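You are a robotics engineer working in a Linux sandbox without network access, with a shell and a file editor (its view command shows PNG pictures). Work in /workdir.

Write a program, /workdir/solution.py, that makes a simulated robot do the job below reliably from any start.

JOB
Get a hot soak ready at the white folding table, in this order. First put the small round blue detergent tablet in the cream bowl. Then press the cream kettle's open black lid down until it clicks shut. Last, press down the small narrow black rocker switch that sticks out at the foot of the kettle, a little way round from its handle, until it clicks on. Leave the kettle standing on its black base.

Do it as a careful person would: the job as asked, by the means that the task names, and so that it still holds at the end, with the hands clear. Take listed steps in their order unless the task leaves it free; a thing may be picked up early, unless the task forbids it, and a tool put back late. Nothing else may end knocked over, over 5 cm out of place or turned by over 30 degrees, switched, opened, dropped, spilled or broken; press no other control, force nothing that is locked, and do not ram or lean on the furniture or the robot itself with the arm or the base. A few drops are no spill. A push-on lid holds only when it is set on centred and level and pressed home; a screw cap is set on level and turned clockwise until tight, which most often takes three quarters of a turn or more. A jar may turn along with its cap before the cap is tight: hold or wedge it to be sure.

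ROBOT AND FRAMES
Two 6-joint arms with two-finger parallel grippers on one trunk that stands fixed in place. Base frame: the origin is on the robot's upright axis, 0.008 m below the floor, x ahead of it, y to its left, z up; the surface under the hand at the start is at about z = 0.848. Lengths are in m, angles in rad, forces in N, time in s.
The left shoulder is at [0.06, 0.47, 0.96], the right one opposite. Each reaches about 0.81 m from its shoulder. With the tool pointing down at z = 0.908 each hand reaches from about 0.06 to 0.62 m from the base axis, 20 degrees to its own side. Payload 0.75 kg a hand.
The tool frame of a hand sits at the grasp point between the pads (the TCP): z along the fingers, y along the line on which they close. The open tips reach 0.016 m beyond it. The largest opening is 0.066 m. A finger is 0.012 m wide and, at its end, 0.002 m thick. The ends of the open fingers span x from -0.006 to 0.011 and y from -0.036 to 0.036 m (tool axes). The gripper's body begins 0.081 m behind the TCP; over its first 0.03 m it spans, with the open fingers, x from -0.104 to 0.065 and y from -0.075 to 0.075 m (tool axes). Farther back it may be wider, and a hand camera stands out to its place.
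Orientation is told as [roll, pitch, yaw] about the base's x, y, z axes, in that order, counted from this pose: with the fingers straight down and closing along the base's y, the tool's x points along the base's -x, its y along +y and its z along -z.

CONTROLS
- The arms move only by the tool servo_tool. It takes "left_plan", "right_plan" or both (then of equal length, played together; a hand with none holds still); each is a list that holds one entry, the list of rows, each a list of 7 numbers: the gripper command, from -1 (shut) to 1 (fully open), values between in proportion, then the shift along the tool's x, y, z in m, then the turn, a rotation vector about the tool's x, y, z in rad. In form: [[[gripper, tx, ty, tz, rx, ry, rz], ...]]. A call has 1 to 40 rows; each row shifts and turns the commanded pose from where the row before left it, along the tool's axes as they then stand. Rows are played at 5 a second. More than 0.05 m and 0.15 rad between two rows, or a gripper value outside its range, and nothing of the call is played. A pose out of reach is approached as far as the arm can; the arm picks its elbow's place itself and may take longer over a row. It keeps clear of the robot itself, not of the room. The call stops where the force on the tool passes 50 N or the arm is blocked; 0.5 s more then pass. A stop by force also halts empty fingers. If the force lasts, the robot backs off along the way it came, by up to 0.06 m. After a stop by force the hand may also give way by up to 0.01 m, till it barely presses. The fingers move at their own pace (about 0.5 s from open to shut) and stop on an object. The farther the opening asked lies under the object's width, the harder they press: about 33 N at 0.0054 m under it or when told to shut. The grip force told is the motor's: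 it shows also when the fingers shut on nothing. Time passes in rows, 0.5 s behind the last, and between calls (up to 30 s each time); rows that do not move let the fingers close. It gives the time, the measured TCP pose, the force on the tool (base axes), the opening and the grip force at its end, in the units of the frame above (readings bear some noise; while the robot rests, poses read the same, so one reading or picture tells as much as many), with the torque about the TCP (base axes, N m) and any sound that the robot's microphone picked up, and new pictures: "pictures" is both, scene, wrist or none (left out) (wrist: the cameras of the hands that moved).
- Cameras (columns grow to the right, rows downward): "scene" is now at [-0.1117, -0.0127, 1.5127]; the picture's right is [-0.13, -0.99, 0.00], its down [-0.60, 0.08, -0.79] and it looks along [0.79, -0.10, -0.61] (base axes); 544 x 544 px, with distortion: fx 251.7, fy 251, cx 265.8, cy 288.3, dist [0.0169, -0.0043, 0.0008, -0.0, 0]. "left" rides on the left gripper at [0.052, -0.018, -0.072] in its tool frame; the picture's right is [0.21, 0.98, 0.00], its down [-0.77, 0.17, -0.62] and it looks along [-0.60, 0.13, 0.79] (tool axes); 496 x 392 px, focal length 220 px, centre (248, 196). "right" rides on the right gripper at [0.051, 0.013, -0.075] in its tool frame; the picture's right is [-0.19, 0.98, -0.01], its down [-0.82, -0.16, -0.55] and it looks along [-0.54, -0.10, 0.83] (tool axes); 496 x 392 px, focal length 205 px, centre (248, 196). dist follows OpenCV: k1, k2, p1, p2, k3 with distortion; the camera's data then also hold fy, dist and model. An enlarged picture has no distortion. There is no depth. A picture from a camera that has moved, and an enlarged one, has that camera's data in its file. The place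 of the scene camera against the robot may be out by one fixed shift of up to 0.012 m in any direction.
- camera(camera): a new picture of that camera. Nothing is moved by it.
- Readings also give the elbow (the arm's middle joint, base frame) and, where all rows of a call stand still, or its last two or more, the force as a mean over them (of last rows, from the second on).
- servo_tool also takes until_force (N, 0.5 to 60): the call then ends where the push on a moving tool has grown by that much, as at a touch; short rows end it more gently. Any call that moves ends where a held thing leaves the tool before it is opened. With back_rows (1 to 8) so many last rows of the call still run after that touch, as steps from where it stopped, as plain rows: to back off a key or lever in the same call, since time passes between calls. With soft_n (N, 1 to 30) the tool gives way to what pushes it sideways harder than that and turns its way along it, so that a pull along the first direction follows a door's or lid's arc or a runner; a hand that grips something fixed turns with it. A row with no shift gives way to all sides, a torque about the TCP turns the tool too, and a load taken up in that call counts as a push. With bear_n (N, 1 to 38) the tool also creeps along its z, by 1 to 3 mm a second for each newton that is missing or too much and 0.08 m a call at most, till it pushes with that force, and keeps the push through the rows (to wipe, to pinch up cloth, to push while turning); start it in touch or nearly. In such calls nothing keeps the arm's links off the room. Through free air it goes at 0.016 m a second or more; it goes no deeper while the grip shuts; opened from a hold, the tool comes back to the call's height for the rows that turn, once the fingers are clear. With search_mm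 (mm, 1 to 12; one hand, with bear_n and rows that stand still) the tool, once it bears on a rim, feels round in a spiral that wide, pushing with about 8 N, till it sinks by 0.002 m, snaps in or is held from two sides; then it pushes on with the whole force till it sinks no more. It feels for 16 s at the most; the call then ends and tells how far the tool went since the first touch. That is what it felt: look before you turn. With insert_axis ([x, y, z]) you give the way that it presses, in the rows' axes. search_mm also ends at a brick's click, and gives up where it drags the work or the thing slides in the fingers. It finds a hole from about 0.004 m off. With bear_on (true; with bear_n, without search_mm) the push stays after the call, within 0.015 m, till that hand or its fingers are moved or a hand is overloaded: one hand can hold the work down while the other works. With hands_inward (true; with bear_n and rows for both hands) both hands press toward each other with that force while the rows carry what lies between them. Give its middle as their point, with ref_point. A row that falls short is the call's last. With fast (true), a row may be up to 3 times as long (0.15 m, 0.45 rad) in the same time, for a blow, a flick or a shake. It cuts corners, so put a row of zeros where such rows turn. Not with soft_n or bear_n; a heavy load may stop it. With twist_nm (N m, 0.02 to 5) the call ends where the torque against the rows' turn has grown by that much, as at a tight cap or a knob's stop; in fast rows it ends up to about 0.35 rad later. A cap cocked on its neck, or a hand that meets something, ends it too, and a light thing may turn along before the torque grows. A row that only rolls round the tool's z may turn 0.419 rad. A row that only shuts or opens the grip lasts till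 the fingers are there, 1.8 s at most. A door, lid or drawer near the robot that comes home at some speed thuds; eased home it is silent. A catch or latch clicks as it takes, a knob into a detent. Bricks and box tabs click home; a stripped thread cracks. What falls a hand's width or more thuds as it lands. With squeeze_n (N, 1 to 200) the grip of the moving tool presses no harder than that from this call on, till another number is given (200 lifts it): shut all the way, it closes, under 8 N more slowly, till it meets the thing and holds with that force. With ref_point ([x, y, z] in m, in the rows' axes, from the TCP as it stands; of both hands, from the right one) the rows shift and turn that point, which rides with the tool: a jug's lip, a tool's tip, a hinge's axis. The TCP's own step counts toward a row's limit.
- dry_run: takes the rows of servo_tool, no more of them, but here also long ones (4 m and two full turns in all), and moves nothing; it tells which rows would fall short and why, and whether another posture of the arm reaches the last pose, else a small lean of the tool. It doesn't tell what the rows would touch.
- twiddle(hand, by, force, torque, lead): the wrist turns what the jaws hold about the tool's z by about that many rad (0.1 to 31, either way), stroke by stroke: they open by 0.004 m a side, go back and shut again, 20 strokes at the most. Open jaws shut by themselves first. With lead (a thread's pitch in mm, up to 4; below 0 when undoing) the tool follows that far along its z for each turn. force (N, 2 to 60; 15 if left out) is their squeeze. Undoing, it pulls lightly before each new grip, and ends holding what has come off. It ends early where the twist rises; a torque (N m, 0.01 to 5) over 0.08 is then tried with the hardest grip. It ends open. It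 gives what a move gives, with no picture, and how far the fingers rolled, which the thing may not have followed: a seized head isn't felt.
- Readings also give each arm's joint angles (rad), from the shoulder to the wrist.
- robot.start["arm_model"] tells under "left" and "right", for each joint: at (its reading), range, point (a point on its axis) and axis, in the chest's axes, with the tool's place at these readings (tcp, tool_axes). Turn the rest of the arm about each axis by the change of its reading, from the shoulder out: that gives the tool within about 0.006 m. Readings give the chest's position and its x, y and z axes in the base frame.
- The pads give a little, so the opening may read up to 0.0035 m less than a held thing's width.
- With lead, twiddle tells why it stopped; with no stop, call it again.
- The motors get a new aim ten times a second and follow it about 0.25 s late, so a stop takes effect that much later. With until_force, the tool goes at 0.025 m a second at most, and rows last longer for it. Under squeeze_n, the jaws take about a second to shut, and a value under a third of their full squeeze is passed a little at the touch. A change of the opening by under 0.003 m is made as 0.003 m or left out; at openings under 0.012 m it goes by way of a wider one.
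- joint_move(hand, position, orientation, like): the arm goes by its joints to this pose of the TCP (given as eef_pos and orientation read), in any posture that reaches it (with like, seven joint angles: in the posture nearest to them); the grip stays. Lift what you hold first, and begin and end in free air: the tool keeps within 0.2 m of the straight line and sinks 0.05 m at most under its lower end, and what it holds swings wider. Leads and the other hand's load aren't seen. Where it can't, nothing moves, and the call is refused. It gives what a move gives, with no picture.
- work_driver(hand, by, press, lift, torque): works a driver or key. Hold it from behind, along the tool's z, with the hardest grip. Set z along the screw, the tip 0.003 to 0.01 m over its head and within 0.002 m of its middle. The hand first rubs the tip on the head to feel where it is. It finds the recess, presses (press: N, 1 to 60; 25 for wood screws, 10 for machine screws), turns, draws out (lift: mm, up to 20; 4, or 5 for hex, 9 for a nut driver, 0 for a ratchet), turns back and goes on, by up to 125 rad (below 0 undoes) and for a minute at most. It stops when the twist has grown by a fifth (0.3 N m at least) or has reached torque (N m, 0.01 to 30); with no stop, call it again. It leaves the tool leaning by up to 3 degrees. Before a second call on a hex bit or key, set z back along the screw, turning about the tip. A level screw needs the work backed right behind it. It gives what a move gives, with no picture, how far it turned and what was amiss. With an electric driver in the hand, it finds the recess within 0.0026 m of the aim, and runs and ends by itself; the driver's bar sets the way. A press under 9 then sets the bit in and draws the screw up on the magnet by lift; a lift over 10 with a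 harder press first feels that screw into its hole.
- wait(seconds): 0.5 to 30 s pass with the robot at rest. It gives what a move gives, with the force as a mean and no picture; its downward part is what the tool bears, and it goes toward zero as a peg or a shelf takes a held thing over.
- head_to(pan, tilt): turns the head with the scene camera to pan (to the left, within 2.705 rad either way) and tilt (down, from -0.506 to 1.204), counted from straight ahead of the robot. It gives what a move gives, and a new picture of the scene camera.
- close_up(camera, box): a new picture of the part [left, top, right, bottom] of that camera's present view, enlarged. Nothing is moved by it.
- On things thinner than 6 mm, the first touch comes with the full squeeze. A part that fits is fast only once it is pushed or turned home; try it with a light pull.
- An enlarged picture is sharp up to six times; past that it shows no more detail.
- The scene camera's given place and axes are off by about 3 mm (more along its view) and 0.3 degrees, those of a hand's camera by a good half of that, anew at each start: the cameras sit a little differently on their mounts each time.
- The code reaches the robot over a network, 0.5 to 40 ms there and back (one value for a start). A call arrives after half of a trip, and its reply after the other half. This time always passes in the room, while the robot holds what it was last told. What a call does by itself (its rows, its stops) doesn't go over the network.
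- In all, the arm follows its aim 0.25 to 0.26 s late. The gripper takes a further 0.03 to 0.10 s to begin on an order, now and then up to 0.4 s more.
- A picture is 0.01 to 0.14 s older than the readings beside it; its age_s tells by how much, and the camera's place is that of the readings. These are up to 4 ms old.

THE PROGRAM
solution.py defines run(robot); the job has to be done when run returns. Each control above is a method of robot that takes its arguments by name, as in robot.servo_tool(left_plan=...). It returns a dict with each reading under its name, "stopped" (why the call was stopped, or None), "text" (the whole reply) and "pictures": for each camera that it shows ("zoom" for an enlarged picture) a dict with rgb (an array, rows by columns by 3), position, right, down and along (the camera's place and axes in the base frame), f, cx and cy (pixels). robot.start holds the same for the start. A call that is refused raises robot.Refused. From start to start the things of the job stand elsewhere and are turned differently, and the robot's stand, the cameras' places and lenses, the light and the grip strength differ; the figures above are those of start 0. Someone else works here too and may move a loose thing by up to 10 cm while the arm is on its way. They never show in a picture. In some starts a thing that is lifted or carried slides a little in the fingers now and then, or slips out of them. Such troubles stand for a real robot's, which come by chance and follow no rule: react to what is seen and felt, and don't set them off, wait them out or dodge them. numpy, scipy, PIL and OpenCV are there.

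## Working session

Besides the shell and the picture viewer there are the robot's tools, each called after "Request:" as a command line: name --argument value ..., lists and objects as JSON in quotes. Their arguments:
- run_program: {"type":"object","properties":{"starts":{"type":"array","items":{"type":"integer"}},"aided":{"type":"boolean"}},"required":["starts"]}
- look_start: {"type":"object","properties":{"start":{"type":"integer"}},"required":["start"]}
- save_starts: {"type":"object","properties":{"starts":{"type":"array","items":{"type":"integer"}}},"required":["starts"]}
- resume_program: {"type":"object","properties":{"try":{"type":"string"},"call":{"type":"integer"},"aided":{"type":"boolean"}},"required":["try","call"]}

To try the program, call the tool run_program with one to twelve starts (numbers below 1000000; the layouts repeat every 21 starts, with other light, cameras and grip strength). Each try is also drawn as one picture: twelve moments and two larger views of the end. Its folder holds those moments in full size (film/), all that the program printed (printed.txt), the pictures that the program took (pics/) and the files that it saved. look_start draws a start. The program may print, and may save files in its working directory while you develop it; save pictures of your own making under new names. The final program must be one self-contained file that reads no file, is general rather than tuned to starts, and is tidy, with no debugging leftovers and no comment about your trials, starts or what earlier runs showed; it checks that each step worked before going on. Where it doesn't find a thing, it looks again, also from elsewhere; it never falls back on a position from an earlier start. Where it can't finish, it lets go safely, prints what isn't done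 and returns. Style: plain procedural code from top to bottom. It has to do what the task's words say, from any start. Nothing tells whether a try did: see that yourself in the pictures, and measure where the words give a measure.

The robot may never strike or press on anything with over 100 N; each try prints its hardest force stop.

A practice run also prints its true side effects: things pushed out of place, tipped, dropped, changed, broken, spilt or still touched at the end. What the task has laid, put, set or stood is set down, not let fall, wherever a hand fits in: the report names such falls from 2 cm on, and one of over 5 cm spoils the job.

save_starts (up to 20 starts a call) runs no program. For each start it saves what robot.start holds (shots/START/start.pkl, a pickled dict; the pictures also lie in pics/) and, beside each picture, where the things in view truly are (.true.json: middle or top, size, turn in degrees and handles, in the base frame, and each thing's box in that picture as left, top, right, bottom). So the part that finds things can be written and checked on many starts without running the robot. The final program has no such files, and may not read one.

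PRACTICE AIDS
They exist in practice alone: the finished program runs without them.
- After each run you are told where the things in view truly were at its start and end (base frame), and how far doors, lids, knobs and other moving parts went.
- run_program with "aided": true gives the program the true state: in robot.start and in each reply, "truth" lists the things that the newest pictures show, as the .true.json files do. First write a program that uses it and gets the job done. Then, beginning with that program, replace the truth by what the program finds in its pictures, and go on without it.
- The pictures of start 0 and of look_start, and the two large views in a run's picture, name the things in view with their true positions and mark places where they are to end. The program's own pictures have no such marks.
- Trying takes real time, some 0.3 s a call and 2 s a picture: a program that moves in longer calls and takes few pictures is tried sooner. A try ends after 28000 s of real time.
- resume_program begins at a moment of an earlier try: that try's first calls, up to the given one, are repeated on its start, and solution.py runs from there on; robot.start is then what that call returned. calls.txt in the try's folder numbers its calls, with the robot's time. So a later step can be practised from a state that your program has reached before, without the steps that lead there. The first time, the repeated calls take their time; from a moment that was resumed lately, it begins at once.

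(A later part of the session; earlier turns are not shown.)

Request:
run_program --starts '[36,120,124,125,140,129]' --aided true

```text
start 36: the program ran to its end; ended at 202 s after 208 calls; force stops 0; side effects: none; picture: runs/032_start36/film.png
truly, at the start (base frame, m): detergent tablet middle [0.494, -0.194, 0.856], turned -114.0 degrees; kettle lid middle [0.548, 0.106, 1.137], turned to 81.7 degrees (shut 0.0, open 82.0); kettle switch middle [0.535, 0.208, 0.888], turned to 0.0 degrees (shut 0.0, open 14.0)
truly, at the end (base frame, m): kettle lid middle [0.601, 0.111, 1.076], turned to -0.0 degrees (shut 0.0, open 82.0); kettle switch middle [0.536, 0.207, 0.878], turned to 14.0 degrees (shut 0.0, open 14.0)
truly, parts that move: kettle lid turns from 0 (shut) to 82 (open) degrees: 81.7 at the start, -0 to 81.7 on the way, -0 at the end; kettle switch turns from 0 (shut) to 14 (open) degrees: 0 at the start, 0 to 14 on the way, 14 at the end

start 120: the program ran to its end; ended at 228 s after 255 calls; force stops 0; side effects: none; picture: runs/032_start120/film.png
truly, at the start (base frame, m): detergent tablet middle [0.494, -0.194, 0.856], turned -114.0 degrees; kettle lid middle [0.548, 0.106, 1.137], turned to 81.7 degrees (shut 0.0, open 82.0); kettle switch middle [0.535, 0.208, 0.888], turned to 0.0 degrees (shut 0.0, open 14.0)
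truly, at the end (base frame, m): detergent tablet middle [0.646, -0.116, 0.86], turned -60.0 degrees; kettle lid middle [0.601, 0.111, 1.076], turned to -0.0 degrees (shut 0.0, open 82.0); kettle switch middle [0.536, 0.207, 0.878], turned to 14.0 degrees (shut 0.0, open 14.0)
truly, parts that move: kettle lid turns from 0 (shut) to 82 (open) degrees: 81.7 at the start, -0 to 81.7 on the way, -0 at the end; kettle switch turns from 0 (shut) to 14 (open) degrees: 0 at the start, 0 to 14 on the way, 14 at the end

start 124: the program ran to its end; ended at 126 s after 129 calls; force stops 0; side effects: none; picture: runs/032_start124/film.png
truly, at the start (base frame, m): detergent tablet middle [0.413, -0.258, 0.859], turned -76.0 degrees; kettle lid middle [0.48, 0.008, 1.142], turned to 81.7 degrees (shut 0.0, open 82.0); kettle switch middle [0.476, 0.112, 0.891], turned to 0.0 degrees (shut 0.0, open 14.0); flat basin stopper middle [0.404, -0.192, 0.863], turned 91.0 degrees
truly, at the end (base frame, m): detergent tablet middle [0.628, -0.261, 0.863], turned -156.0 degrees; kettle lid middle [0.533, 0.008, 1.081], turned to -0.0 degrees (shut 0.0, open 82.0); kettle switch middle [0.478, 0.111, 0.88], turned to 14.0 degrees (shut 0.0, open 14.0); flat basin stopper middle [0.404, -0.192, 0.863], turned 91.0 degrees
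truly, parts that move: kettle lid turns from 0 (shut) to 82 (open) degrees: 81.7 at the start, -0 to 81.7 on the way, -0 at the end; kettle switch turns from 0 (shut) to 14 (open) degrees: 0 at the start, 0 to 14 on the way, 14 at the end

start 125: the program ran to its end; ended at 126 s after 129 calls; force stops 0; side effects: none; picture: runs/032_start125/film.png
truly, at the start (base frame, m): detergent tablet middle [0.367, -0.362, 0.858], turned 177.0 degrees; kettle lid middle [0.501, -0.013, 1.106], turned to 81.8 degrees (shut 0.0, open 82.0); kettle switch middle [0.506, 0.078, 0.885], turned to -0.0 degrees (shut 0.0, open 14.0); starch bowl middle [0.568, -0.256, 0.887], turned 139.0 degrees
truly, at the end (base frame, m): detergent tablet middle [0.574, -0.256, 0.862], turned -177.0 degrees; kettle lid middle [0.549, -0.016, 1.052], turned to -0.0 degrees (shut 0.0, open 82.0); kettle switch middle [0.507, 0.078, 0.876], turned to 14.0 degrees (shut 0.0, open 14.0); starch bowl middle [0.568, -0.256, 0.887], turned 139.0 degrees
truly, parts that move: kettle lid turns from 0 (shut) to 82 (open) degrees: 81.8 at the start, -0 to 81.8 on the way, -0 at the end; kettle switch turns from 0 (shut) to 14 (open) degrees: -0 at the start, -0 to 14 on the way, 14 at the end

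start 140: the program ran to its end; ended at 128 s after 130 calls; force stops 0; side effects: none; picture: runs/032_start140/film.png
truly, at the start (base frame, m): detergent tablet middle [0.328, -0.242, 0.851], turned -165.0 degrees; kettle lid middle [0.534, 0.115, 1.12], turned to 81.8 degrees (shut 0.0, open 82.0); kettle switch middle [0.543, 0.213, 0.881], turned to 0.0 degrees (shut 0.0, open 14.0)
truly, at the end (base frame, m): detergent tablet middle [0.5, -0.09, 0.855], turned -144.0 degrees; kettle lid middle [0.585, 0.11, 1.062], turned to -0.0 degrees (shut 0.0, open 82.0); kettle switch middle [0.544, 0.213, 0.872], turned to 14.0 degrees (shut 0.0, open 14.0)
truly, parts that move: kettle lid turns from 0 (shut) to 82 (open) degrees: 81.8 at the start, -0 to 81.8 on the way, -0 at the end; kettle switch turns from 0 (shut) to 14 (open) degrees: 0 at the start, 0 to 14 on the way, 14 at the end

start 129: the program ran to its end; ended at 125 s after 123 calls; force stops 0; side effects: none; picture: runs/032_start129/film.png
truly, at the start (base frame, m): detergent tablet middle [0.392, -0.419, 0.844], turned 23.0 degrees; starch bowl top [0.553, -0.291, 0.839], turned -118.0 degrees; kettle lid middle [0.516, -0.031, 1.088], turned to 81.8 degrees (shut 0.0, open 82.0); kettle switch middle [0.518, 0.059, 0.87], turned to -0.0 degrees (shut 0.0, open 14.0); flat basin stopper middle [0.307, -0.221, 0.848], turned 87.0 degrees; kettle middle [0.536, -0.032, 0.941], turned 177.0 degrees; starch bowl middle [0.554, -0.291, 0.872], turned -118.0 degrees; sponge middle [0.551, -0.229, 0.853]
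truly, at the end (base frame, m): detergent tablet middle [0.57, -0.301, 0.848], turned -16.0 degrees; starch bowl top [0.553, -0.295, 0.839], turned -115.0 degrees; kettle lid middle [0.562, -0.035, 1.034], turned to -0.0 degrees (shut 0.0, open 82.0); kettle switch middle [0.52, 0.057, 0.861], turned to 14.0 degrees (shut 0.0, open 14.0); flat basin stopper middle [0.307, -0.221, 0.848], turned 87.0 degrees; starch bowl middle [0.554, -0.295, 0.872], turned -115.0 degrees
truly, parts that move: kettle lid turns from 0 (shut) to 82 (open) degrees: 81.8 at the start, -0 to 81.8 on the way, -0 at the end; kettle switch turns from 0 (shut) to 14 (open) degrees: -0 at the start, -0 to 14 on the way, 14 at the end
```

```bash
cd /workdir && python dev/sumry.py 032 2>&1 | head -60; wc -l dev/main.py; sed -n 1,330p dev/main.py
```

```text
36(L15) bowl 4mm 4d kettle max 1 end 1 drop 0 Fmax 38 0.78 0.89 0.62 0.76 0.92 [143 sight] picks 1 done 3
120(L15) bowl 4mm -1d kettle max 1 end 1 drop 2 Fmax 37 0.78 0.97 0.7 0.64 0.91  picks 1 done 3
124(L19) bowl 0mm 0d kettle max 0 end 0 drop -1 Fmax 37 0.82 0.98 0.75 1.0 0.96  picks 1 done 3
125(L20) bowl 0mm 0d kettle max 1 end 1 drop 6 Fmax 37 0.79 1.0 0.65 1.0 0.99  picks 1 done 3
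129(L3) bowl 4mm 3d kettle max 1 end 1 drop 0 Fmax 28 0.83 0.92 0.81 1.0 0.97  picks 1 done 3
140(L14) bowl 1mm 1d kettle max 1 end 1 drop 1 Fmax 34 0.78 0.95 0.68 0.95 0.96 [72 sight] picks 1 done 3
1104 dev/main.py
"""Get a hot soak ready: tablet into the bowl, kettle lid shut, kettle switched on.

Things are found by fitting simple solid models to their outlines: first in the scene camera,
then in the camera of the working hand, which tells where they are from the real fingertips.
A thing is a dict of its "parts" (convex point sets, each with a tone of 1 or 0), the "colour"
that tone 1 stands for, and its "place": x, y, z of its foot, yaw, scale and stretch in height.
"""
import cv2
import numpy as np
from scipy.ndimage import map_coordinates
from scipy.optimize import least_squares
from scipy.spatial import cKDTree
from scipy.spatial.transform import Rotation

UP = np.array([0.0, 0.0, 1.0])
FINGERS_DOWN = np.diag([-1.0, 1.0, -1.0])
SHOULDER = {"left": np.array([0.06, 0.47, 0.96]), "right": np.array([0.06, -0.47, 0.96])}
REST_FROM_SHOULDER = np.array([0.24, 0.0, 0.2])
WRIST_REACH, EASY_REACH = 0.596, 0.578
BOWL_REACH = 0.655  # farther from the shoulder, the hand leans too much to get into the bowl
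WRIST_TO_TCP = 0.2
FINGERTIP = np.array([0.0025, 0.0, 0.016])
FULL_OPENING = 0.066
JOINT_STIFFNESS = np.array([190.0, 320.0, 130.0])  # shoulder, elbow and wrist, N m per rad
GRIP_FORCE, LOOSE_GRIP_FORCE = 14, 3
TOUCH_FORCE, HOLD_FORCE, PRESS_FORCE = 11, 22, 47

WORK_AREA = ((0.15, 0.95), (-0.85, 0.85))
ROUGH_TABLE_HEIGHT = 0.84
HEAD_POSES = ((-0.15, 0.7), (-0.5, 0.75), (0.3, 0.7))

TABLET_RADIUS, TABLET_HEIGHT, TABLET_BLUE = 0.017, 0.017, 0.0085
ON_EDGE, OVER = np.pi / 2, np.pi
BOWL_RADIUS, BOWL_FOOT, BOWL_HEIGHT, BOWL_FLOOR = 0.07, 0.044, 0.076, 0.004
BOWL_FLARE = np.radians(17)
BOWL_GRIP = np.array([-0.065, 0.0, 0.066])

# The kettle's own frame: origin under its axis, x away from the handle.
LID_HINGE = np.array([-0.062, 0.0, 0.218])
LID_OPEN = np.radians(82)
LID_FRONT, LID_BACK, LID_EDGE = np.array([[0.087, 0.026, 0.008], [0.042, 0.025, 0.008], [0.033, 0.034, 0.005]])
SWITCH_BEARING = np.radians(120)
SWITCH_TOP = np.array([0.115 * np.cos(SWITCH_BEARING), 0.115 * np.sin(SWITCH_BEARING), 0.043])


# ---------------------------------------------------------------- shapes

def turn(axes, angles):
    return Rotation.from_euler(axes, angles).as_matrix()


def ring(radius, height, count=48):
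    angles = np.linspace(0, 2 * np.pi, count, endpoint=False)
    return np.c_[radius * np.cos(angles), radius * np.sin(angles), np.full(count, height)]


def cone(low_radius, low, high_radius, high, levels=2):
    steps = np.linspace([low_radius, low], [high_radius, high], levels)
    return np.vstack([ring(radius, height) for radius, height in steps])


def block(xs, ys, zs):
    return np.array([[x, y, z] for x in xs for y in ys for z in zs])


def placed(points, place):
    size = place[4] * np.array([1.0, 1.0, place[5]])
    return (points * size) @ turn("z", place[3]).T + place[:3]


def apart(first, second):
    """The distance between points as seen from above."""
    return np.linalg.norm(first[..., :2] - second[..., :2], axis=-1)


def tablet_parts(tipped):
    """The white and the blue layer, tipped by this angle from lying blue side up."""
    half = TABLET_HEIGHT / 2
    white = cone(TABLET_RADIUS, -half, TABLET_RADIUS, half - TABLET_BLUE) @ turn("x", tipped).T
    blue = cone(TABLET_RADIUS, half - TABLET_BLUE, TABLET_RADIUS, half) @ turn("x", tipped).T
    foot = min(white[:, 2].min(), blue[:, 2].min()) * UP
    return [(white - foot, 0), (blue - foot, 1)]


def bowl_parts():
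    return [(cone(BOWL_FOOT, 0, BOWL_RADIUS, BOWL_HEIGHT), 1)]


def kettle_parts(lid_angle):
    """Base, body, lid, the grip of the handle and the switch."""
    lid = cone(0.06, 0, 0.03, 0.008)
    lid[:, 0] = np.minimum(lid[:, 0], 0.044) + 0.0605
    ball = 0.011 * np.vstack([ring(np.cos(a), np.sin(a), 12) for a in np.linspace(-1.3, 1.3, 6)])
    handle = np.vstack([ball + [-0.127, 0, 0.085], ball + [-0.1225, 0, 0.175]])
    switch = block((0.09, 0.1267), (-0.0105, 0.0105), (0.035, 0.0427))
    return [(cone(0.091, 0, 0.091, 0.0234), 1), (cone(0.0794, 0.0328, 0.061, 0.215), 0),
            (lid @ turn("y", -lid_angle).T + LID_HINGE, 1), (handle, 1),
            (switch @ turn("z", SWITCH_BEARING).T, 1)]


def switch_parts():
    """The kettle's foot with the switch. The base counts as unknown, as the kettle has play on it."""
    neck = block((0.079, 0.1), (-0.0047, 0.0047), (0.036, 0.0417))
    paddle = block((0.1, 0.127), (-0.0107, 0.0107), (0.035, 0.0427))
    return [(cone(0.098, 0, 0.098, 0.0234), np.nan), (cone(0.079, 0.0234, 0.079, 0.0328), 1),
            (cone(0.0794, 0.0328, 0.079, 0.06), 0),
            (neck @ turn("z", SWITCH_BEARING).T, 1), (paddle @ turn("z", SWITCH_BEARING).T, 1)]


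def finger_shapes(opening):
    finger = np.vstack([block((-0.005, 0.011), (-0.002, 0.005), (0.018,)),
                        block((-0.024, 0.027), (-0.002, 0.017), (-0.036,)),
                        block((-0.022, 0.023), (-0.002, 0.021), (-0.055,))])
    return [(finger + [0, opening / 2, 0]) * [1, side, 1] for side in (1, -1)]


# ---------------------------------------------------------------- pictures

def project(view, points):
    offset = points - view["position"]
    depth = np.maximum(offset @ view["along"], 0.005)
    x, y = offset @ view["right"] / depth, offset @ view["down"] / depth
    k1, k2, p1, p2, k3 = view.get("dist", np.zeros(5))
    r2 = np.minimum(x * x + y * y, 4.0)
    radial = 1 + r2 * (k1 + r2 * (k2 + r2 * k3))
    u = x * radial + 2 * p1 * x * y + p2 * (r2 + 2 * x * x)
    v = y * radial + 2 * p2 * x * y + p1 * (r2 + 2 * y * y)
    return np.stack([view["cx"] + view["f"] * u, view["cy"] + view.get("fy", view["f"]) * v], -1) - 0.5


def on_level(view, pixels, height):
    """Where the rays through these pixels meet a level plane."""
    lens = np.array([[view["f"], 0, view["cx"]], [0, view.get("fy", view["f"]), view["cy"]], [0, 0, 1]])
    flat = cv2.undistortPoints(np.reshape(pixels, (-1, 1, 2)) + 0.5, lens, view.get("dist"))[:, 0]
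    rays = flat @ [view["right"], view["down"]] + view["along"]
    return view["position"] + rays * (height - view["position"][2]) / np.minimum(rays[:, 2:], -0.01)


def sample(image, pixels):
    return map_coordinates(image, [pixels[..., 1], pixels[..., 0]], order=1, cval=np.nan)


def fill(image, pixels, value):
    hull = cv2.convexHull(np.clip(pixels, -2000, 2000).astype(np.float32))
    cv2.fillConvexPoly(image, np.round(hull * 8).astype(np.int32), value, shift=3)


def grown(mask, pixels):
    return cv2.dilate(mask.astype(np.uint8), np.ones((2 * pixels + 1,) * 2, np.uint8)) > 0


def analysed(picture):
    """The picture with maps of its colours, judged against the white of the table."""
    rgb = cv2.GaussianBlur(picture["rgb"].astype(np.float32), (0, 0), 0.8) + 6
    paleness = rgb.min(2)
    rgb /= np.median(rgb[paleness >= np.percentile(paleness, 80)], axis=0)
    red, green, blue = np.log(rgb).transpose(2, 0, 1)
    light = rgb.max(2)
    yellow = (red + green) / 2 - blue
    plain = (np.abs(yellow - 0.1) < 0.3) & (np.abs(red - green) < 0.2)
    blueness = np.minimum(blue - red, 3 * (blue - green))
    cream = cv2.GaussianBlur(yellow, (0, 0), 0.8) / 0.07
    return dict(picture, light=light, pale=plain & (light > 0.45),
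                black=np.clip((0.6 - light) / 0.33, 0, 1),
                blue=np.clip((blueness - 0.15) / 0.45, 0, 1) * np.clip((light - 0.3) / 0.1, 0, 1),
                cream=np.where(grown(~plain | (light < 0.3), 2), np.nan, cream))


def take_view(job, camera, box=None):
    """A new picture from a camera, or of this part of its view. A hand's camera also sees the fingers."""
    if box is None:
        picture = job["robot"].camera(camera=camera)["pictures"][camera]
    else:
        picture = job["robot"].close_up(camera=camera, box=box)["pictures"]["zoom"]
    view = dict(analysed(picture), camera=camera)
    if camera != "scene":
        view["tcp"], axes = read_pose(job, camera)
        view["fingers"] = [project(view, finger @ axes.T + view["tcp"])
                           for finger in finger_shapes(job["reading"][camera + "_width"])]
    return view


def close_up(job, view, centre, radius):
    size = np.array(view["light"].shape[::-1])
    half = int(np.clip(radius * view["f"] / ((centre - view["position"]) @ view["along"]), size[0] / 12, size[1] / 2))
    middle = np.clip(project(view, centre), half, size - half).astype(int)
    return take_view(job, view["camera"], np.r_[middle - half, middle + half].tolist())


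# ---------------------------------------------------------------- fitting models to pictures

def model_pixels(view, points, fit):
    """Pixels of a model's points. A fit is a place and the unread turn of the hand about its TCP."""
    pivot = view.get("tcp", view["position"])
    return project(view, (placed(points, fit) - pivot) @ Rotation.from_rotvec(fit[6:]).as_matrix() + pivot)


def drawing(view, parts, fit):
    """The tones that the model would show; unknown behind the fingers."""
    image = np.zeros_like(view["light"])
    distances = [np.linalg.norm(placed(points.mean(0), fit) - view["position"]) for points, _ in parts]
    for index in np.argsort(distances)[::-1]:
        points, tone = parts[index]
        fill(image, model_pixels(view, points, fit), tone)
    for finger in view.get("fingers", []):
        fill(image, finger, np.nan)
    return image


def visible_edges(view, parts, fit):
    """Model points along the edges that show, with their normals in the picture toward tone 0."""
    points, normals = [], []
    for corners, _ in parts:
        pixels = model_pixels(view, corners, fit)
        loop = cv2.convexHull(pixels.astype(np.float32), returnPoints=False).ravel()
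        loop = np.append(loop, loop[0])
        sides = np.diff(pixels[loop], axis=0)
        lengths = np.linalg.norm(sides, axis=1) + 1e-9
        along = np.interp(np.arange(0, lengths.sum() - 1, 3), np.r_[0, lengths.cumsum()], range(len(loop)))
        side, share = along.astype(int), along[:, None] % 1
        points.append(corners[loop[side]] * (1 - share) + corners[loop[side + 1]] * share)
        normals.append(sides[side, ::-1] * [1, -1] / lengths[side, None])
    points, normals = np.vstack(points), np.vstack(normals)
    pixels, image = model_pixels(view, points, fit), drawing(view, parts, fit)
    step = sample(image, pixels - 2 * normals) - sample(image, pixels + 2 * normals)
    shown = np.abs(step) > 0.9
    return points[shown], normals[shown] * np.sign(step[shown, None])


def edge_strength(tones, pixels, normals, width):
    return np.nan_to_num(sample(tones, pixels - width * normals) - sample(tones, pixels + width * normals))


def misfit(change, view, guess, spread, points, targets, normals, slack):
    """Residuals of a fit, in which stray edges count for little, and of its way from the guess."""
    gaps = ((model_pixels(view, points, guess + change * spread) - targets) * normals).sum(1)
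    return np.r_[0.5 * slack * np.sign(gaps) * np.sqrt(np.log1p((gaps / slack) ** 2)), change]


def fitted(view, thing, spread, search):
    """The thing moved onto its outline, which is looked for within so many pixels.

    spread tells how unsure each number of its place is; "match" is the share of the outline found.
    """
    tones, parts = view[thing["colour"]], thing["parts"]
    guess = np.r_[thing["place"], 0, 0, 0]
    spread = np.r_[spread, [0.05 if "tcp" in view else 0] * 3]
    change = np.zeros(9)
    for stage, reach in enumerate((search, 10, 7, 5, 3, 3)):
        fit = guess + change * spread
        points, normals = visible_edges(view, parts, fit)
        if len(points) < 12:
            return dict(thing, match=0.0, fit=guess)
        pixels = model_pixels(view, points, fit)
        if stage == 0:
            shifts = np.mgrid[-reach:reach + 1:2, -reach:reach + 1:2].reshape(2, -1).T
            strength = edge_strength(tones, pixels + shifts[:, None], normals, 4)
            targets = pixels + shifts[np.clip(strength, -1, 1).sum(1).argmax()]
            found = np.ones(len(points), bool)
        else:
            offsets = np.arange(-reach, reach + 0.1, 0.25)[:, None]
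            probes = pixels + offsets[:, None] * normals
            strength = sum(edge_strength(tones, probes, normals, width) for width in (1, 2)) / 2
            targets = pixels + offsets[(strength * (1 - 0.2 * (offsets / reach) ** 2)).argmax(0)] * normals
            found = strength.max(0) > 0.2
        change = least_squares(misfit, change, max_nfev=12, args=(
            view, guess, spread, points[found], targets[found], normals[found], reach / 3)).x
    fit = guess + change * spread
    gaps = ((model_pixels(view, points, fit) - targets) * normals).sum(1)
    known = np.isfinite(sample(tones, pixels - 2 * normals) + sample(tones, pixels + 2 * normals))
    match = np.mean(found & (np.abs(gaps) < 2)) / max(np.mean(known | found), 0.6)
    return dict(thing, place=fit[:6], fit=fit, view=view, match=match)


def overlap(view, thing, fit):
    """How well the model's tones cover those of the picture around it, from 0 to 1."""
    image = drawing(view, thing["parts"], fit)
    near = grown(image == 1, 25) & ~np.isnan(image)
    tones = view[thing["colour"]][near]
    return np.minimum(image[near], tones).sum() / max(np.maximum(image[near], tones).sum(), 1)


# ---------------------------------------------------------------- finding the things

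def likely_spots(view, tones, table, inside, outside):
    """The three spots of the table where points inside a round thing best stand out from points outside.

    The x of these points runs away from the camera.
    """
    spots = block(np.arange(*WORK_AREA[0], 0.01), np.arange(*WORK_AREA[1], 0.01), [table])
    away = spots - view["position"]
    facing = turn("z", np.arctan2(away[:, 1:2], away[:, :1])).transpose(0, 2, 1)
    inner = sample(tones, project(view, inside @ facing + spots[:, None]))
    outer = sample(tones, project(view, outside @ facing + spots[:, None]))
    level = np.nansum(outer, axis=1) / np.maximum(np.isfinite(outer).sum(1), 1)
    contrast = np.nan_to_num(np.clip(inner - level[:, None], -1, 1)).mean(1)
    on_table = sample(view["pale"].astype(np.float32), project(view, outside @ facing + spots[:, None]))
    scores, best = contrast * np.nan_to_num(on_table).mean(1), []
    for _ in range(3):
        best.append(spots[np.argmax(scores)])
        scores[apart(spots, best[-1]) < 0.1] = -np.inf
    return best


def fit_kettle(view, spot):
    """The kettle at this spot: first its foot, then the way it is turned, then how far its lid is open."""
    kettle = dict(parts=kettle_parts(0)[:2], colour="black", place=np.r_[spot, 0, 1, 1])
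    kettle = dict(fitted(view, kettle, [0.03, 0.03, 0, 0, 0.1, 0], 30), parts=kettle_parts(0))
    yaws = np.radians(np.arange(-180, 180, 4))
    scores = [overlap(view, kettle, kettle["fit"] + yaw * np.eye(9)[3]) for yaw in yaws]
    kettle["place"][3] = yaws[np.argmax(scores)]
    options = [fitted(view, dict(kettle, lid=angle, parts=kettle_parts(angle)), [0.02, 0.02, 0, 0.1, 0.05, 0.02], 4)
               for angle in np.linspace(0, LID_OPEN, 4)]
    return max(options, key=lambda option: option["match"])


def find_kettle(job, view):
    front = ring(1, 0, 16)[5:12]
    black = np.vstack([0.088 * front + 0.018 * UP, ring(0.025, 0.218, 4)])
    bright = np.vstack([0.115 * front, 0.072 * front + 0.1 * UP])
    for spot in likely_spots(view, view["black"], job["table"], black, bright):
        kettle = fit_kettle(close_up(job, view, spot + 0.15 * UP, 0.22), spot)
        if kettle["match"] > 0.5:
            return kettle
    return None


def without_kettle(job, view):
    cream = view["cream"].copy()
    fill(cream, project(view, placed(cone(0.095, 0, 0.066, 0.22), job["kettle"]["place"])), np.nan)
```

```bash
cd /workdir && sed -n 330,720p dev/main.py
```

```text
    fill(cream, project(view, placed(cone(0.095, 0, 0.066, 0.22), job["kettle"]["place"])), np.nan)
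    return dict(view, cream=cream)


def find_bowl(job, view):
    inside = np.vstack([ring(0.05, BOWL_HEIGHT, 12), ring(0.03, 0.045, 6), ring(0.03, 0.015, 6)])
    outside = np.vstack([np.roll(ring(0.1, BOWL_HEIGHT, 16), 4, axis=0)[:9], ring(0.08, 0, 16)[5:12]])
    spots = likely_spots(view, without_kettle(job, view)["cream"], job["table"], inside, outside)
    if "bowl" in job:
        spots.insert(1, rescaled(job["bowl"], job["table"])["place"][:3])
    for spot in spots:
        close = without_kettle(job, close_up(job, view, spot + 0.04 * UP, 0.22))
        bowl = dict(parts=bowl_parts(), colour="cream", place=np.r_[spot, 0, 1, 1])
        bowl = fitted(close, bowl, [0.03, 0.03, 0, 0, 0.08, 0.04], 30)
        if bowl["match"] > 0.42:
            return bowl
    return None


def blue_spots(view, table):
    """Where blue patches of about a tablet's size lie on pale ground, the likeliest first."""
    count, labels, stats, centres = cv2.connectedComponentsWithStats((view["blue"] > 0.3).astype(np.uint8))
    spots, scores = [], []
    for label in range(1, count):
        spot = on_level(view, centres[label], table + 0.012)[0]
        ray = spot - view["position"]
        full_area = np.pi * (TABLET_RADIUS * view["f"]) ** 2 * np.linalg.norm(ray) / (ray @ view["along"]) ** 3
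        size = stats[label, cv2.CC_STAT_AREA] / full_area
        if not 0.01 < size < 3 or not all(low < at < high for at, (low, high) in zip(spot, WORK_AREA)):
            continue
        ground = view["pale"][grown(labels == label, 6) & ~grown(labels == label, 2)].mean()
        if ground > 0.35:
            spots.append(np.r_[spot[:2], table])
            scores.append(ground * min(size, 1 / size) ** 0.25)
    return [spots[index] for index in np.argsort(scores)[::-1]]


def fit_tablet(view, spot, scale, spread, expected=(0, 0)):
    """The tablet at this spot, tipped and turned as expected unless another way suits much better. Or None."""
    away = (spot - view["position"]) * [1, 1, 0] / apart(spot, view["position"])
    best, best_score = None, 0.45
    for tipped, yaw in [expected, (0, 0), (OVER, 0)] + [(ON_EDGE, yaw) for yaw in np.arange(12) * np.pi / 6]:
        foot = spot + TABLET_RADIUS * away if tipped == OVER else spot
        tablet = dict(parts=tablet_parts(tipped), colour="blue", place=np.r_[foot, yaw, scale, 1], tipped=tipped)
        tablet = fitted(view, tablet, spread, 24)
        score = overlap(view, tablet, tablet["fit"]) + 0.1 * ((tipped, yaw) == expected)
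        if score > best_score and tablet["match"] > 0.5:
            best, best_score = tablet, score
        if best_score > 0.9:
            break
    return best


def find_tablet(job, view):
    """An overturned tablet shows only a thin blue band, so enlarged parts of the view are searched too."""
    for side in (None, -0.2, 0.2, -0.6, 0.6):
        part = view if side is None else close_up(job, view, np.array([0.5, side, job["table"]]), 0.27)
        for spot in blue_spots(part, job["table"])[:3]:
            tablet = fit_tablet(close_up(job, view, spot, 0.1), spot, 1, [0.02, 0.02, 0, 0.2, 0.1, 0.04])
            if tablet is not None:
                return tablet
    return None


def find_clutter(job, view):
    """Points on each of the low things of strong colour that lie about on the table."""
    other = (~view["pale"]).astype(np.uint8)
    other[grown(view["blue"] > 0.4, 2)] = 0
    for points, _ in job["kettle"]["parts"]:
        fill(other, project(view, placed(points, job["kettle"]["place"])), 1)
    count, labels, stats, _ = cv2.connectedComponentsWithStats(other)
    patches = [on_level(view, np.argwhere(labels == label)[:, ::-1], job["table"] + 0.018)
               for label in range(1, count) if stats[label, cv2.CC_STAT_AREA] >= 6]
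    return [points for points in patches if np.ptp(points, axis=0).max() < 0.2]


def bowl_contents(bowl):
    """Points, from the bowl's foot, on what already lies in the bowl in the picture that it was found in."""
    view = bowl["view"]
    other = np.isnan(view["cream"]) & ~grown(view["blue"] > 0.3, 20)
    spots = np.vstack([ring(radius, 0.03, 24) for radius in np.arange(0.002, 0.05, 0.006)])
    spots = spots[sample(other.astype(np.float32), model_pixels(view, spots, bowl["fit"])) > 0.5]
    return np.vstack([spots - depth * UP for depth in (0, 0.008, 0.016, 0.024)])


def look_for(job, name, finder):
    """Find a thing with the scene camera; failing that, with the arms away and the head turned."""
    thing = finder(job, take_view(job, "scene"))
    for pan, tilt in HEAD_POSES[::-1]:
        if thing is None:
            for hand in SHOULDER:
                rest(job, hand)
            job["robot"].head_to(pan=pan, tilt=tilt)
            thing = finder(job, take_view(job, "scene"))
    if thing is None:
        raise RuntimeError(f"the {name} is nowhere to be seen")
    job[name] = thing
    return thing


def rescaled(thing, table):
    """What the scene camera saw, moved along its line of sight onto a table of this height."""
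    place, eye = thing["place"].copy(), thing["view"]["position"]
    ratio = (eye[2] - table) / (eye[2] - place[2])
    place[:3] = eye + ratio * (place[:3] - eye)
    place[4] *= ratio
    return dict(thing, place=place)


def for_hand(job, thing):
    """Where a thing that the scene camera saw is expected by the arm's readings."""
    thing = rescaled(thing, job["table"])
    thing["place"][:2] += job["scene_offset"]
    return thing


def sight(job, hand, thing):
    """The thing as the hand's own camera sees it, or None where it isn't about there."""
    view = take_view(job, hand)
    guesses = [dict(thing, place=thing["place"] + np.r_[depth * view["along"], 0, 0, 0]) for depth in (0, -0.012, 0.012)]
    fits = [fitted(view, guess, [0.012, 0.012, 0.008, 0.01, 0, 0], 50) for guess in guesses]
    seen = next(fit for fit in fits if fit["match"] > max(other["match"] for other in fits) - 0.05)
    near = np.linalg.norm(seen["place"][:3] - thing["place"][:3]) < 0.035
    return seen if near and seen["match"] > 0.55 else None


def confirm(job, hand, name, finder):
    """A thing as seen from the hand that has come up to it, or None if it isn't there any more."""
    expected = for_hand(job, job[name])
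    seen = sight(job, hand, expected)
    again = finder(job, take_view(job, "scene"))
    if again is None:
        return seen
    return (seen or expected) if apart(for_hand(job, again)["place"], expected["place"]) < 0.015 else None


def sight_tablet(job, hand, near):
    """The tablet as the hand's own camera sees it in the neighbourhood of this place, or None."""
    view, known = take_view(job, hand), for_hand(job, job["tablet"])
    yaw, scale = known["place"][3:5]
    for enlarge in (False, True):
        part = close_up(job, view, near[:3], 0.055) if enlarge else view
        for spot in [spot for spot in blue_spots(part, job["table"]) if apart(spot, near) < 0.15][:2]:
            tablet = fit_tablet(part, spot, scale, [0.05, 0.05, 0.02, 0.2, 0, 0], (known["tipped"], yaw))
            if tablet is not None:
                return tablet
    return None


# ---------------------------------------------------------------- choosing poses

def bearing(hand, point):
    return np.arctan2(point[1] - SHOULDER[hand][1], point[0] - SHOULDER[hand][0])


def nearest_hand(*points):
    return min(SHOULDER, key=lambda hand: max(np.linalg.norm(point - SHOULDER[hand]) for point in points))


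def reaching_axes(hand, points, heading, least_lean=0.0, reach=WRIST_REACH):
    """Tool axes leaning toward the heading just enough to reach all these points, or None."""
    for lean in np.arange(least_lean, np.radians(80), 0.01):
        axes = turn("yz", [-lean, heading]) @ FINGERS_DOWN
        wrists = np.array(points) - WRIST_TO_TCP * axes[:, 2]
        if np.linalg.norm(wrists - SHOULDER[hand], axis=1).max() < reach:
            return axes
    return None


def pressing_axes(hand, points):
    """Tool axes for the fingertips at these points, leaning clear of the kettle, with the elbow bent. Or None."""
    for reach in np.linspace(EASY_REACH, WRIST_REACH + FINGERTIP[2], 8):
        axes = reaching_axes(hand, points, bearing(hand, points[-1]), np.radians(35), reach)
        if axes is not None:
            return axes
    return None


def obstacles(job, without="tablet"):
    """A search tree of points on everything that the hand has to keep off."""
    handle = block((-0.09, -0.115, -0.138), (-0.01, 0.01), np.arange(0.04, 0.21, 0.02))
    walls = dict(kettle=[cone(0.091, 0.02, 0.064, 0.22, 12), handle], tablet=[],
                 bowl=[cone(BOWL_FOOT, 0, BOWL_RADIUS, BOWL_HEIGHT, 12)])
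    points = [np.zeros((1, 3))] + [patch + np.r_[job["scene_offset"], 0] for patch in job["clutter"]]
    for name in walls:
        if name in job and name != without:
            shape = np.vstack(walls[name] + [corners for corners, _ in job[name]["parts"]])
            points.append(placed(shape, for_hand(job, job[name])["place"]))
    return cKDTree(np.vstack(points))


def clearance(job, tree, hand, position, axes, opening):
    """The gap between the obstacles and the hand with its forearm, both taken as rows of balls."""
    lens, side = job["lens"][hand], opening / 2
    rods = [([0.02, lens[1], -0.083, 0.005], [*lens[:2], -0.08, 0.005]),
            ([*(lens + [0.003, 0, -0.004]), 0.012], [*(lens + [0.008, 0, -0.01]), 0.012]),
            ([0.018, -0.065, -0.093, 0.012], [0.018, 0.065, -0.093, 0.012]),
            ([-0.018, -0.065, -0.093, 0.012], [-0.018, 0.065, -0.093, 0.012]),
            ([-0.1, 0, -0.13, 0.03], [0, 0, -0.14, 0.035])]
    for sign in (1, -1):
        for edge in (0.018, -0.016):
            knuckle = [edge, sign * (side + 0.009), -0.04, 0.01]
            rods += [([0.0025 + edge / 5, sign * (side + 0.001), 0.014, 0.003], knuckle),
                     (knuckle, [0.7 * edge, sign * (side + 0.012), -0.08, 0.009])]
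    balls = np.vstack([np.linspace(start, end, 7) for start, end in rods])
    wrist = position - WRIST_TO_TCP * axes[:, 2]
    forearm = np.linspace(wrist, (wrist + SHOULDER[hand]) / 2, 7)
    return min((tree.query(balls[:, :3] @ axes.T + position)[0] - balls[:, 3]).min(),
               tree.query(forearm)[0].min() - 0.04)


def blend(start, end, share):
    """The pose this far from one pose to another."""
    swing = Rotation.from_matrix(start[1].T @ end[1]).as_rotvec()
    return start[0] + share * (end[0] - start[0]), start[1] @ Rotation.from_rotvec(share * swing).as_matrix()


def grasp_point(tablet, axes):
    """The TCP's place with the fingertips round the tablet, a little above the table."""
    height = 0.012 if tablet["tipped"] == ON_EDGE else 0.006
    pads = FINGERTIP - [0, 0, 0.005]
    return tablet["place"][:3] + (height + 0.005) * UP - axes @ pads


def grasp_axes(job, hand, tablet, opening):
    """The way to hold the hand that keeps it farthest from the tablet's neighbours."""
    foot, tree = tablet["place"][:3], obstacles(job)
    swings = np.radians(np.arange(-90, 91, 15))
    if tablet["tipped"] == ON_EDGE:
        swings = (tablet["place"][3] - bearing(hand, foot)) % (np.pi / 2) - np.array([0, np.pi / 2])
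    best, best_score = None, -np.inf
    for swing in swings:
        axes = reaching_axes(hand, [foot + 0.02 * UP, foot + 0.06 * UP], bearing(hand, foot) + swing)
        if axes is not None:
            gap = min(clearance(job, tree, hand, grasp_point(tablet, axes) + height * UP, axes, opening)
                      for height in (0, 0.03, 0.06))
            score = min(gap, 0.03) - 0.004 * abs(swing) - 0.02 * np.hypot(*axes[:2, 2])
            if score > best_score:
                best, best_score = axes, score
    if best is None:
        raise RuntimeError("the tablet is out of reach")
    return best


def release_pose(job, hand, held, opening, contents):
    """The TCP's place from the bowl's foot, and its axes, with the held tablet on the bowl's floor."""
    foot = for_hand(job, job["bowl"])["place"][:3]
    tree = cKDTree(np.vstack([obstacles(dict(job, clutter=[])).data, foot + contents]))
    spots = np.vstack([ring(0, 0, 1), ring(0.008, 0, 8), ring(0.015, 0, 12), ring(0.021, 0, 12)])
    best, best_score = None, -np.inf
    for spot in spots:
        for swing in np.radians([0, -20, 20, -45, 45, -80, 80]):
            axes = reaching_axes(hand, [foot + spot + 0.03 * UP], bearing(hand, foot) + swing)
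            if axes is None:
                continue
            tablet = held @ axes.T
            position = foot + spot + np.r_[-tablet[:, :2].mean(0), BOWL_FLOOR - tablet[:, 2].min()]
            gap = min(clearance(job, tree, hand, position, axes, opening), tree.query(tablet + position)[0].min())
            score = min(gap, 0.02) - 0.002 * abs(swing) - 0.05 * np.linalg.norm(spot)
            if score > best_score:
                best, best_score = (position - foot, axes), score
    if best is None:
        raise RuntimeError("the bowl is out of reach")
    return best


def raised(hand, position, axes, height):
    """The pose so far above this one, leaning further where the arm's reach calls for it."""
    position = position + height * UP
    sideways = np.cross(position - SHOULDER[hand], UP)
    step = Rotation.from_rotvec(0.01 * sideways / np.linalg.norm(sideways)).as_matrix()
    for _ in range(60):
        if np.linalg.norm(position - WRIST_TO_TCP * axes[:, 2] - SHOULDER[hand]) > WRIST_REACH + 0.003:
            axes = step @ axes
    return position, axes


# ---------------------------------------------------------------- moving

def read_pose(job, hand):
    reading = job["reading"]
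    return np.array(reading[hand + "_eef_pos"]), turn("xyz", reading[hand + "_orientation"]) @ FINGERS_DOWN


def play(job, hand, poses, step=0.03, **options):
    """Lead the hand's command through these poses. Tells whether it ran without a stop."""
    grip = 2 * job["opening"][hand] / FULL_OPENING - 1
    rows, last = [], job["command"][hand]
    for pose in poses:
        swing = Rotation.from_matrix(last[1].T @ pose[1]).as_rotvec()
        count = int(max(np.linalg.norm(pose[0] - last[0]) / step, np.linalg.norm(swing) / 0.12)) + 1
        for index in range(count):
            shift = blend(last, pose, index / count)[1].T @ (pose[0] - last[0])
            rows.append(np.r_[grip, shift / count, swing / count].tolist())
        last = pose
    for first in range(0, len(rows), 40):
        job["reading"] = job["robot"].servo_tool(**{hand + "_plan": [rows[first:first + 40]]}, **options)
        job["clicked"] |= "click" in str(job["reading"].get("heard"))
        if job["reading"]["stopped"]:
            job["reading"] = job["robot"].wait(seconds=0.5)  # fingers that lost their hold are still closing
            job["command"][hand] = read_pose(job, hand)
            return False
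    job["command"][hand] = last
    return True


def set_opening(job, hand, opening):
    job["opening"][hand] = min(opening, FULL_OPENING)
    play(job, hand, [job["command"][hand]] * 2, squeeze_n=GRIP_FORCE)


def move(job, hand, position, axes, within=0.008, step=0.012):
    """Go straight to a pose, then make up what the soft joints leave. Tells whether it ran freely."""
    missing = position - read_pose(job, hand)[0]
    for share in (1, 0.8, 0.6, 0.6, 0.6):
        command = job["command"][hand][0] + share * missing
        if np.linalg.norm(command - position) > 0.06 or not play(job, hand, [(command, axes)], step):
            return False
        missing = position - read_pose(job, hand)[0]
        missing[2] *= abs(missing[2]) > 1.5 * within
        if np.linalg.norm(missing) < within:
            break
    return True


def travel(job, hand, position, axes, step=0.03):
    """Go to a pose by the shortest of a few ways that keeps the hand clear of the things."""
    start, end, tree = read_pose(job, hand), (position, axes), obstacles(job)
    middle, middle_axes = blend(start, end, 0.5)
    home = SHOULDER[hand] + REST_FROM_SHOULDER
    best, best_score = None, -np.inf
    for via in (middle, middle + 0.06 * UP, 0.7 * middle + 0.3 * home, 0.4 * middle + 0.6 * home, home):
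        pose = raised(hand, via, middle_axes, 0)
        gap = min(clearance(job, tree, hand, *blend(pose, far, share), job["opening"][hand])
                  for far in (start, end) for share in np.linspace(0, 0.9, 8))
        score = min(gap, 0.04) - 0.1 * np.linalg.norm(via - middle)
        if score > best_score:
            best, best_score = pose, score
    sag = max(job["command"][hand][0][2] - start[0][2], 0) * UP
    if not play(job, hand, [(best[0] + sag, best[1]), end], step):
        return False
    return np.linalg.norm(position - read_pose(job, hand)[0]) < 0.01 or move(job, hand, position, axes)


def lift(job, hand, height):
    """Go straight up until the TCP is at least about this high. Tells whether it got there."""
    for _ in range(4):
        missing = height - read_pose(job, hand)[0][2]
        if missing < 0.008:
            return True
        play(job, hand, [raised(hand, *job["command"][hand], missing + 0.005)], step=0.015)
    return False


def creep(job, hand, position, axes):
    """Go level to a pose in steps so short that the soft arm keeps its height."""
    for _ in range(60):
        missing = position - read_pose(job, hand)[0]
        distance = np.linalg.norm(missing[:2])
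        command, share = job["command"][hand], 0.005 / max(distance, 0.005)
        pose = command[0] + missing * [share, share, 0.7], blend(command, (position, axes), share)[1]
        if distance < 0.004 or not play(job, hand, [pose]):
            break


def rest(job, hand):
    home = SHOULDER[hand] + REST_FROM_SHOULDER
    ease_off(job, hand, 0.05)
    if np.linalg.norm(home - read_pose(job, hand)[0]) > 0.03:
        lift(job, hand, job["table"] + 0.12)
        travel(job, hand, home, FINGERS_DOWN)


def load(job, hand):
    """How hard the hand presses down, judged by the shoulder's torque, in which friction shows least."""
    arm = read_pose(job, hand)[0] - SHOULDER[hand]
    torque = np.cross(arm, job["reading"][hand + "_contact_force"]) + job["reading"][hand + "_moment"]
    return torque @ np.cross(arm, UP) / (arm[:2] @ arm[:2])


def yielding(job, hand):
    """The shift and turn by which the command has to lead the soft arm to press straight down, per m of depth."""
    position, axes = read_pose(job, hand)
    joints = np.array([SHOULDER[hand], job["reading"][hand + "_elbow"], position - WRIST_TO_TCP * axes[:, 2]])
    turns = np.cross(position + axes @ FINGERTIP - joints, -UP) / JOINT_STIFFNESS[:, None]
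    shift = np.cross(turns, position - joints).sum(0)
    return shift / -shift[2], turns.sum(0) / -shift[2]


def press_down(job, hand, lowest, force):
    """Sink in small steps toward the lowest point. Tells whether a click or this force came before it."""
```

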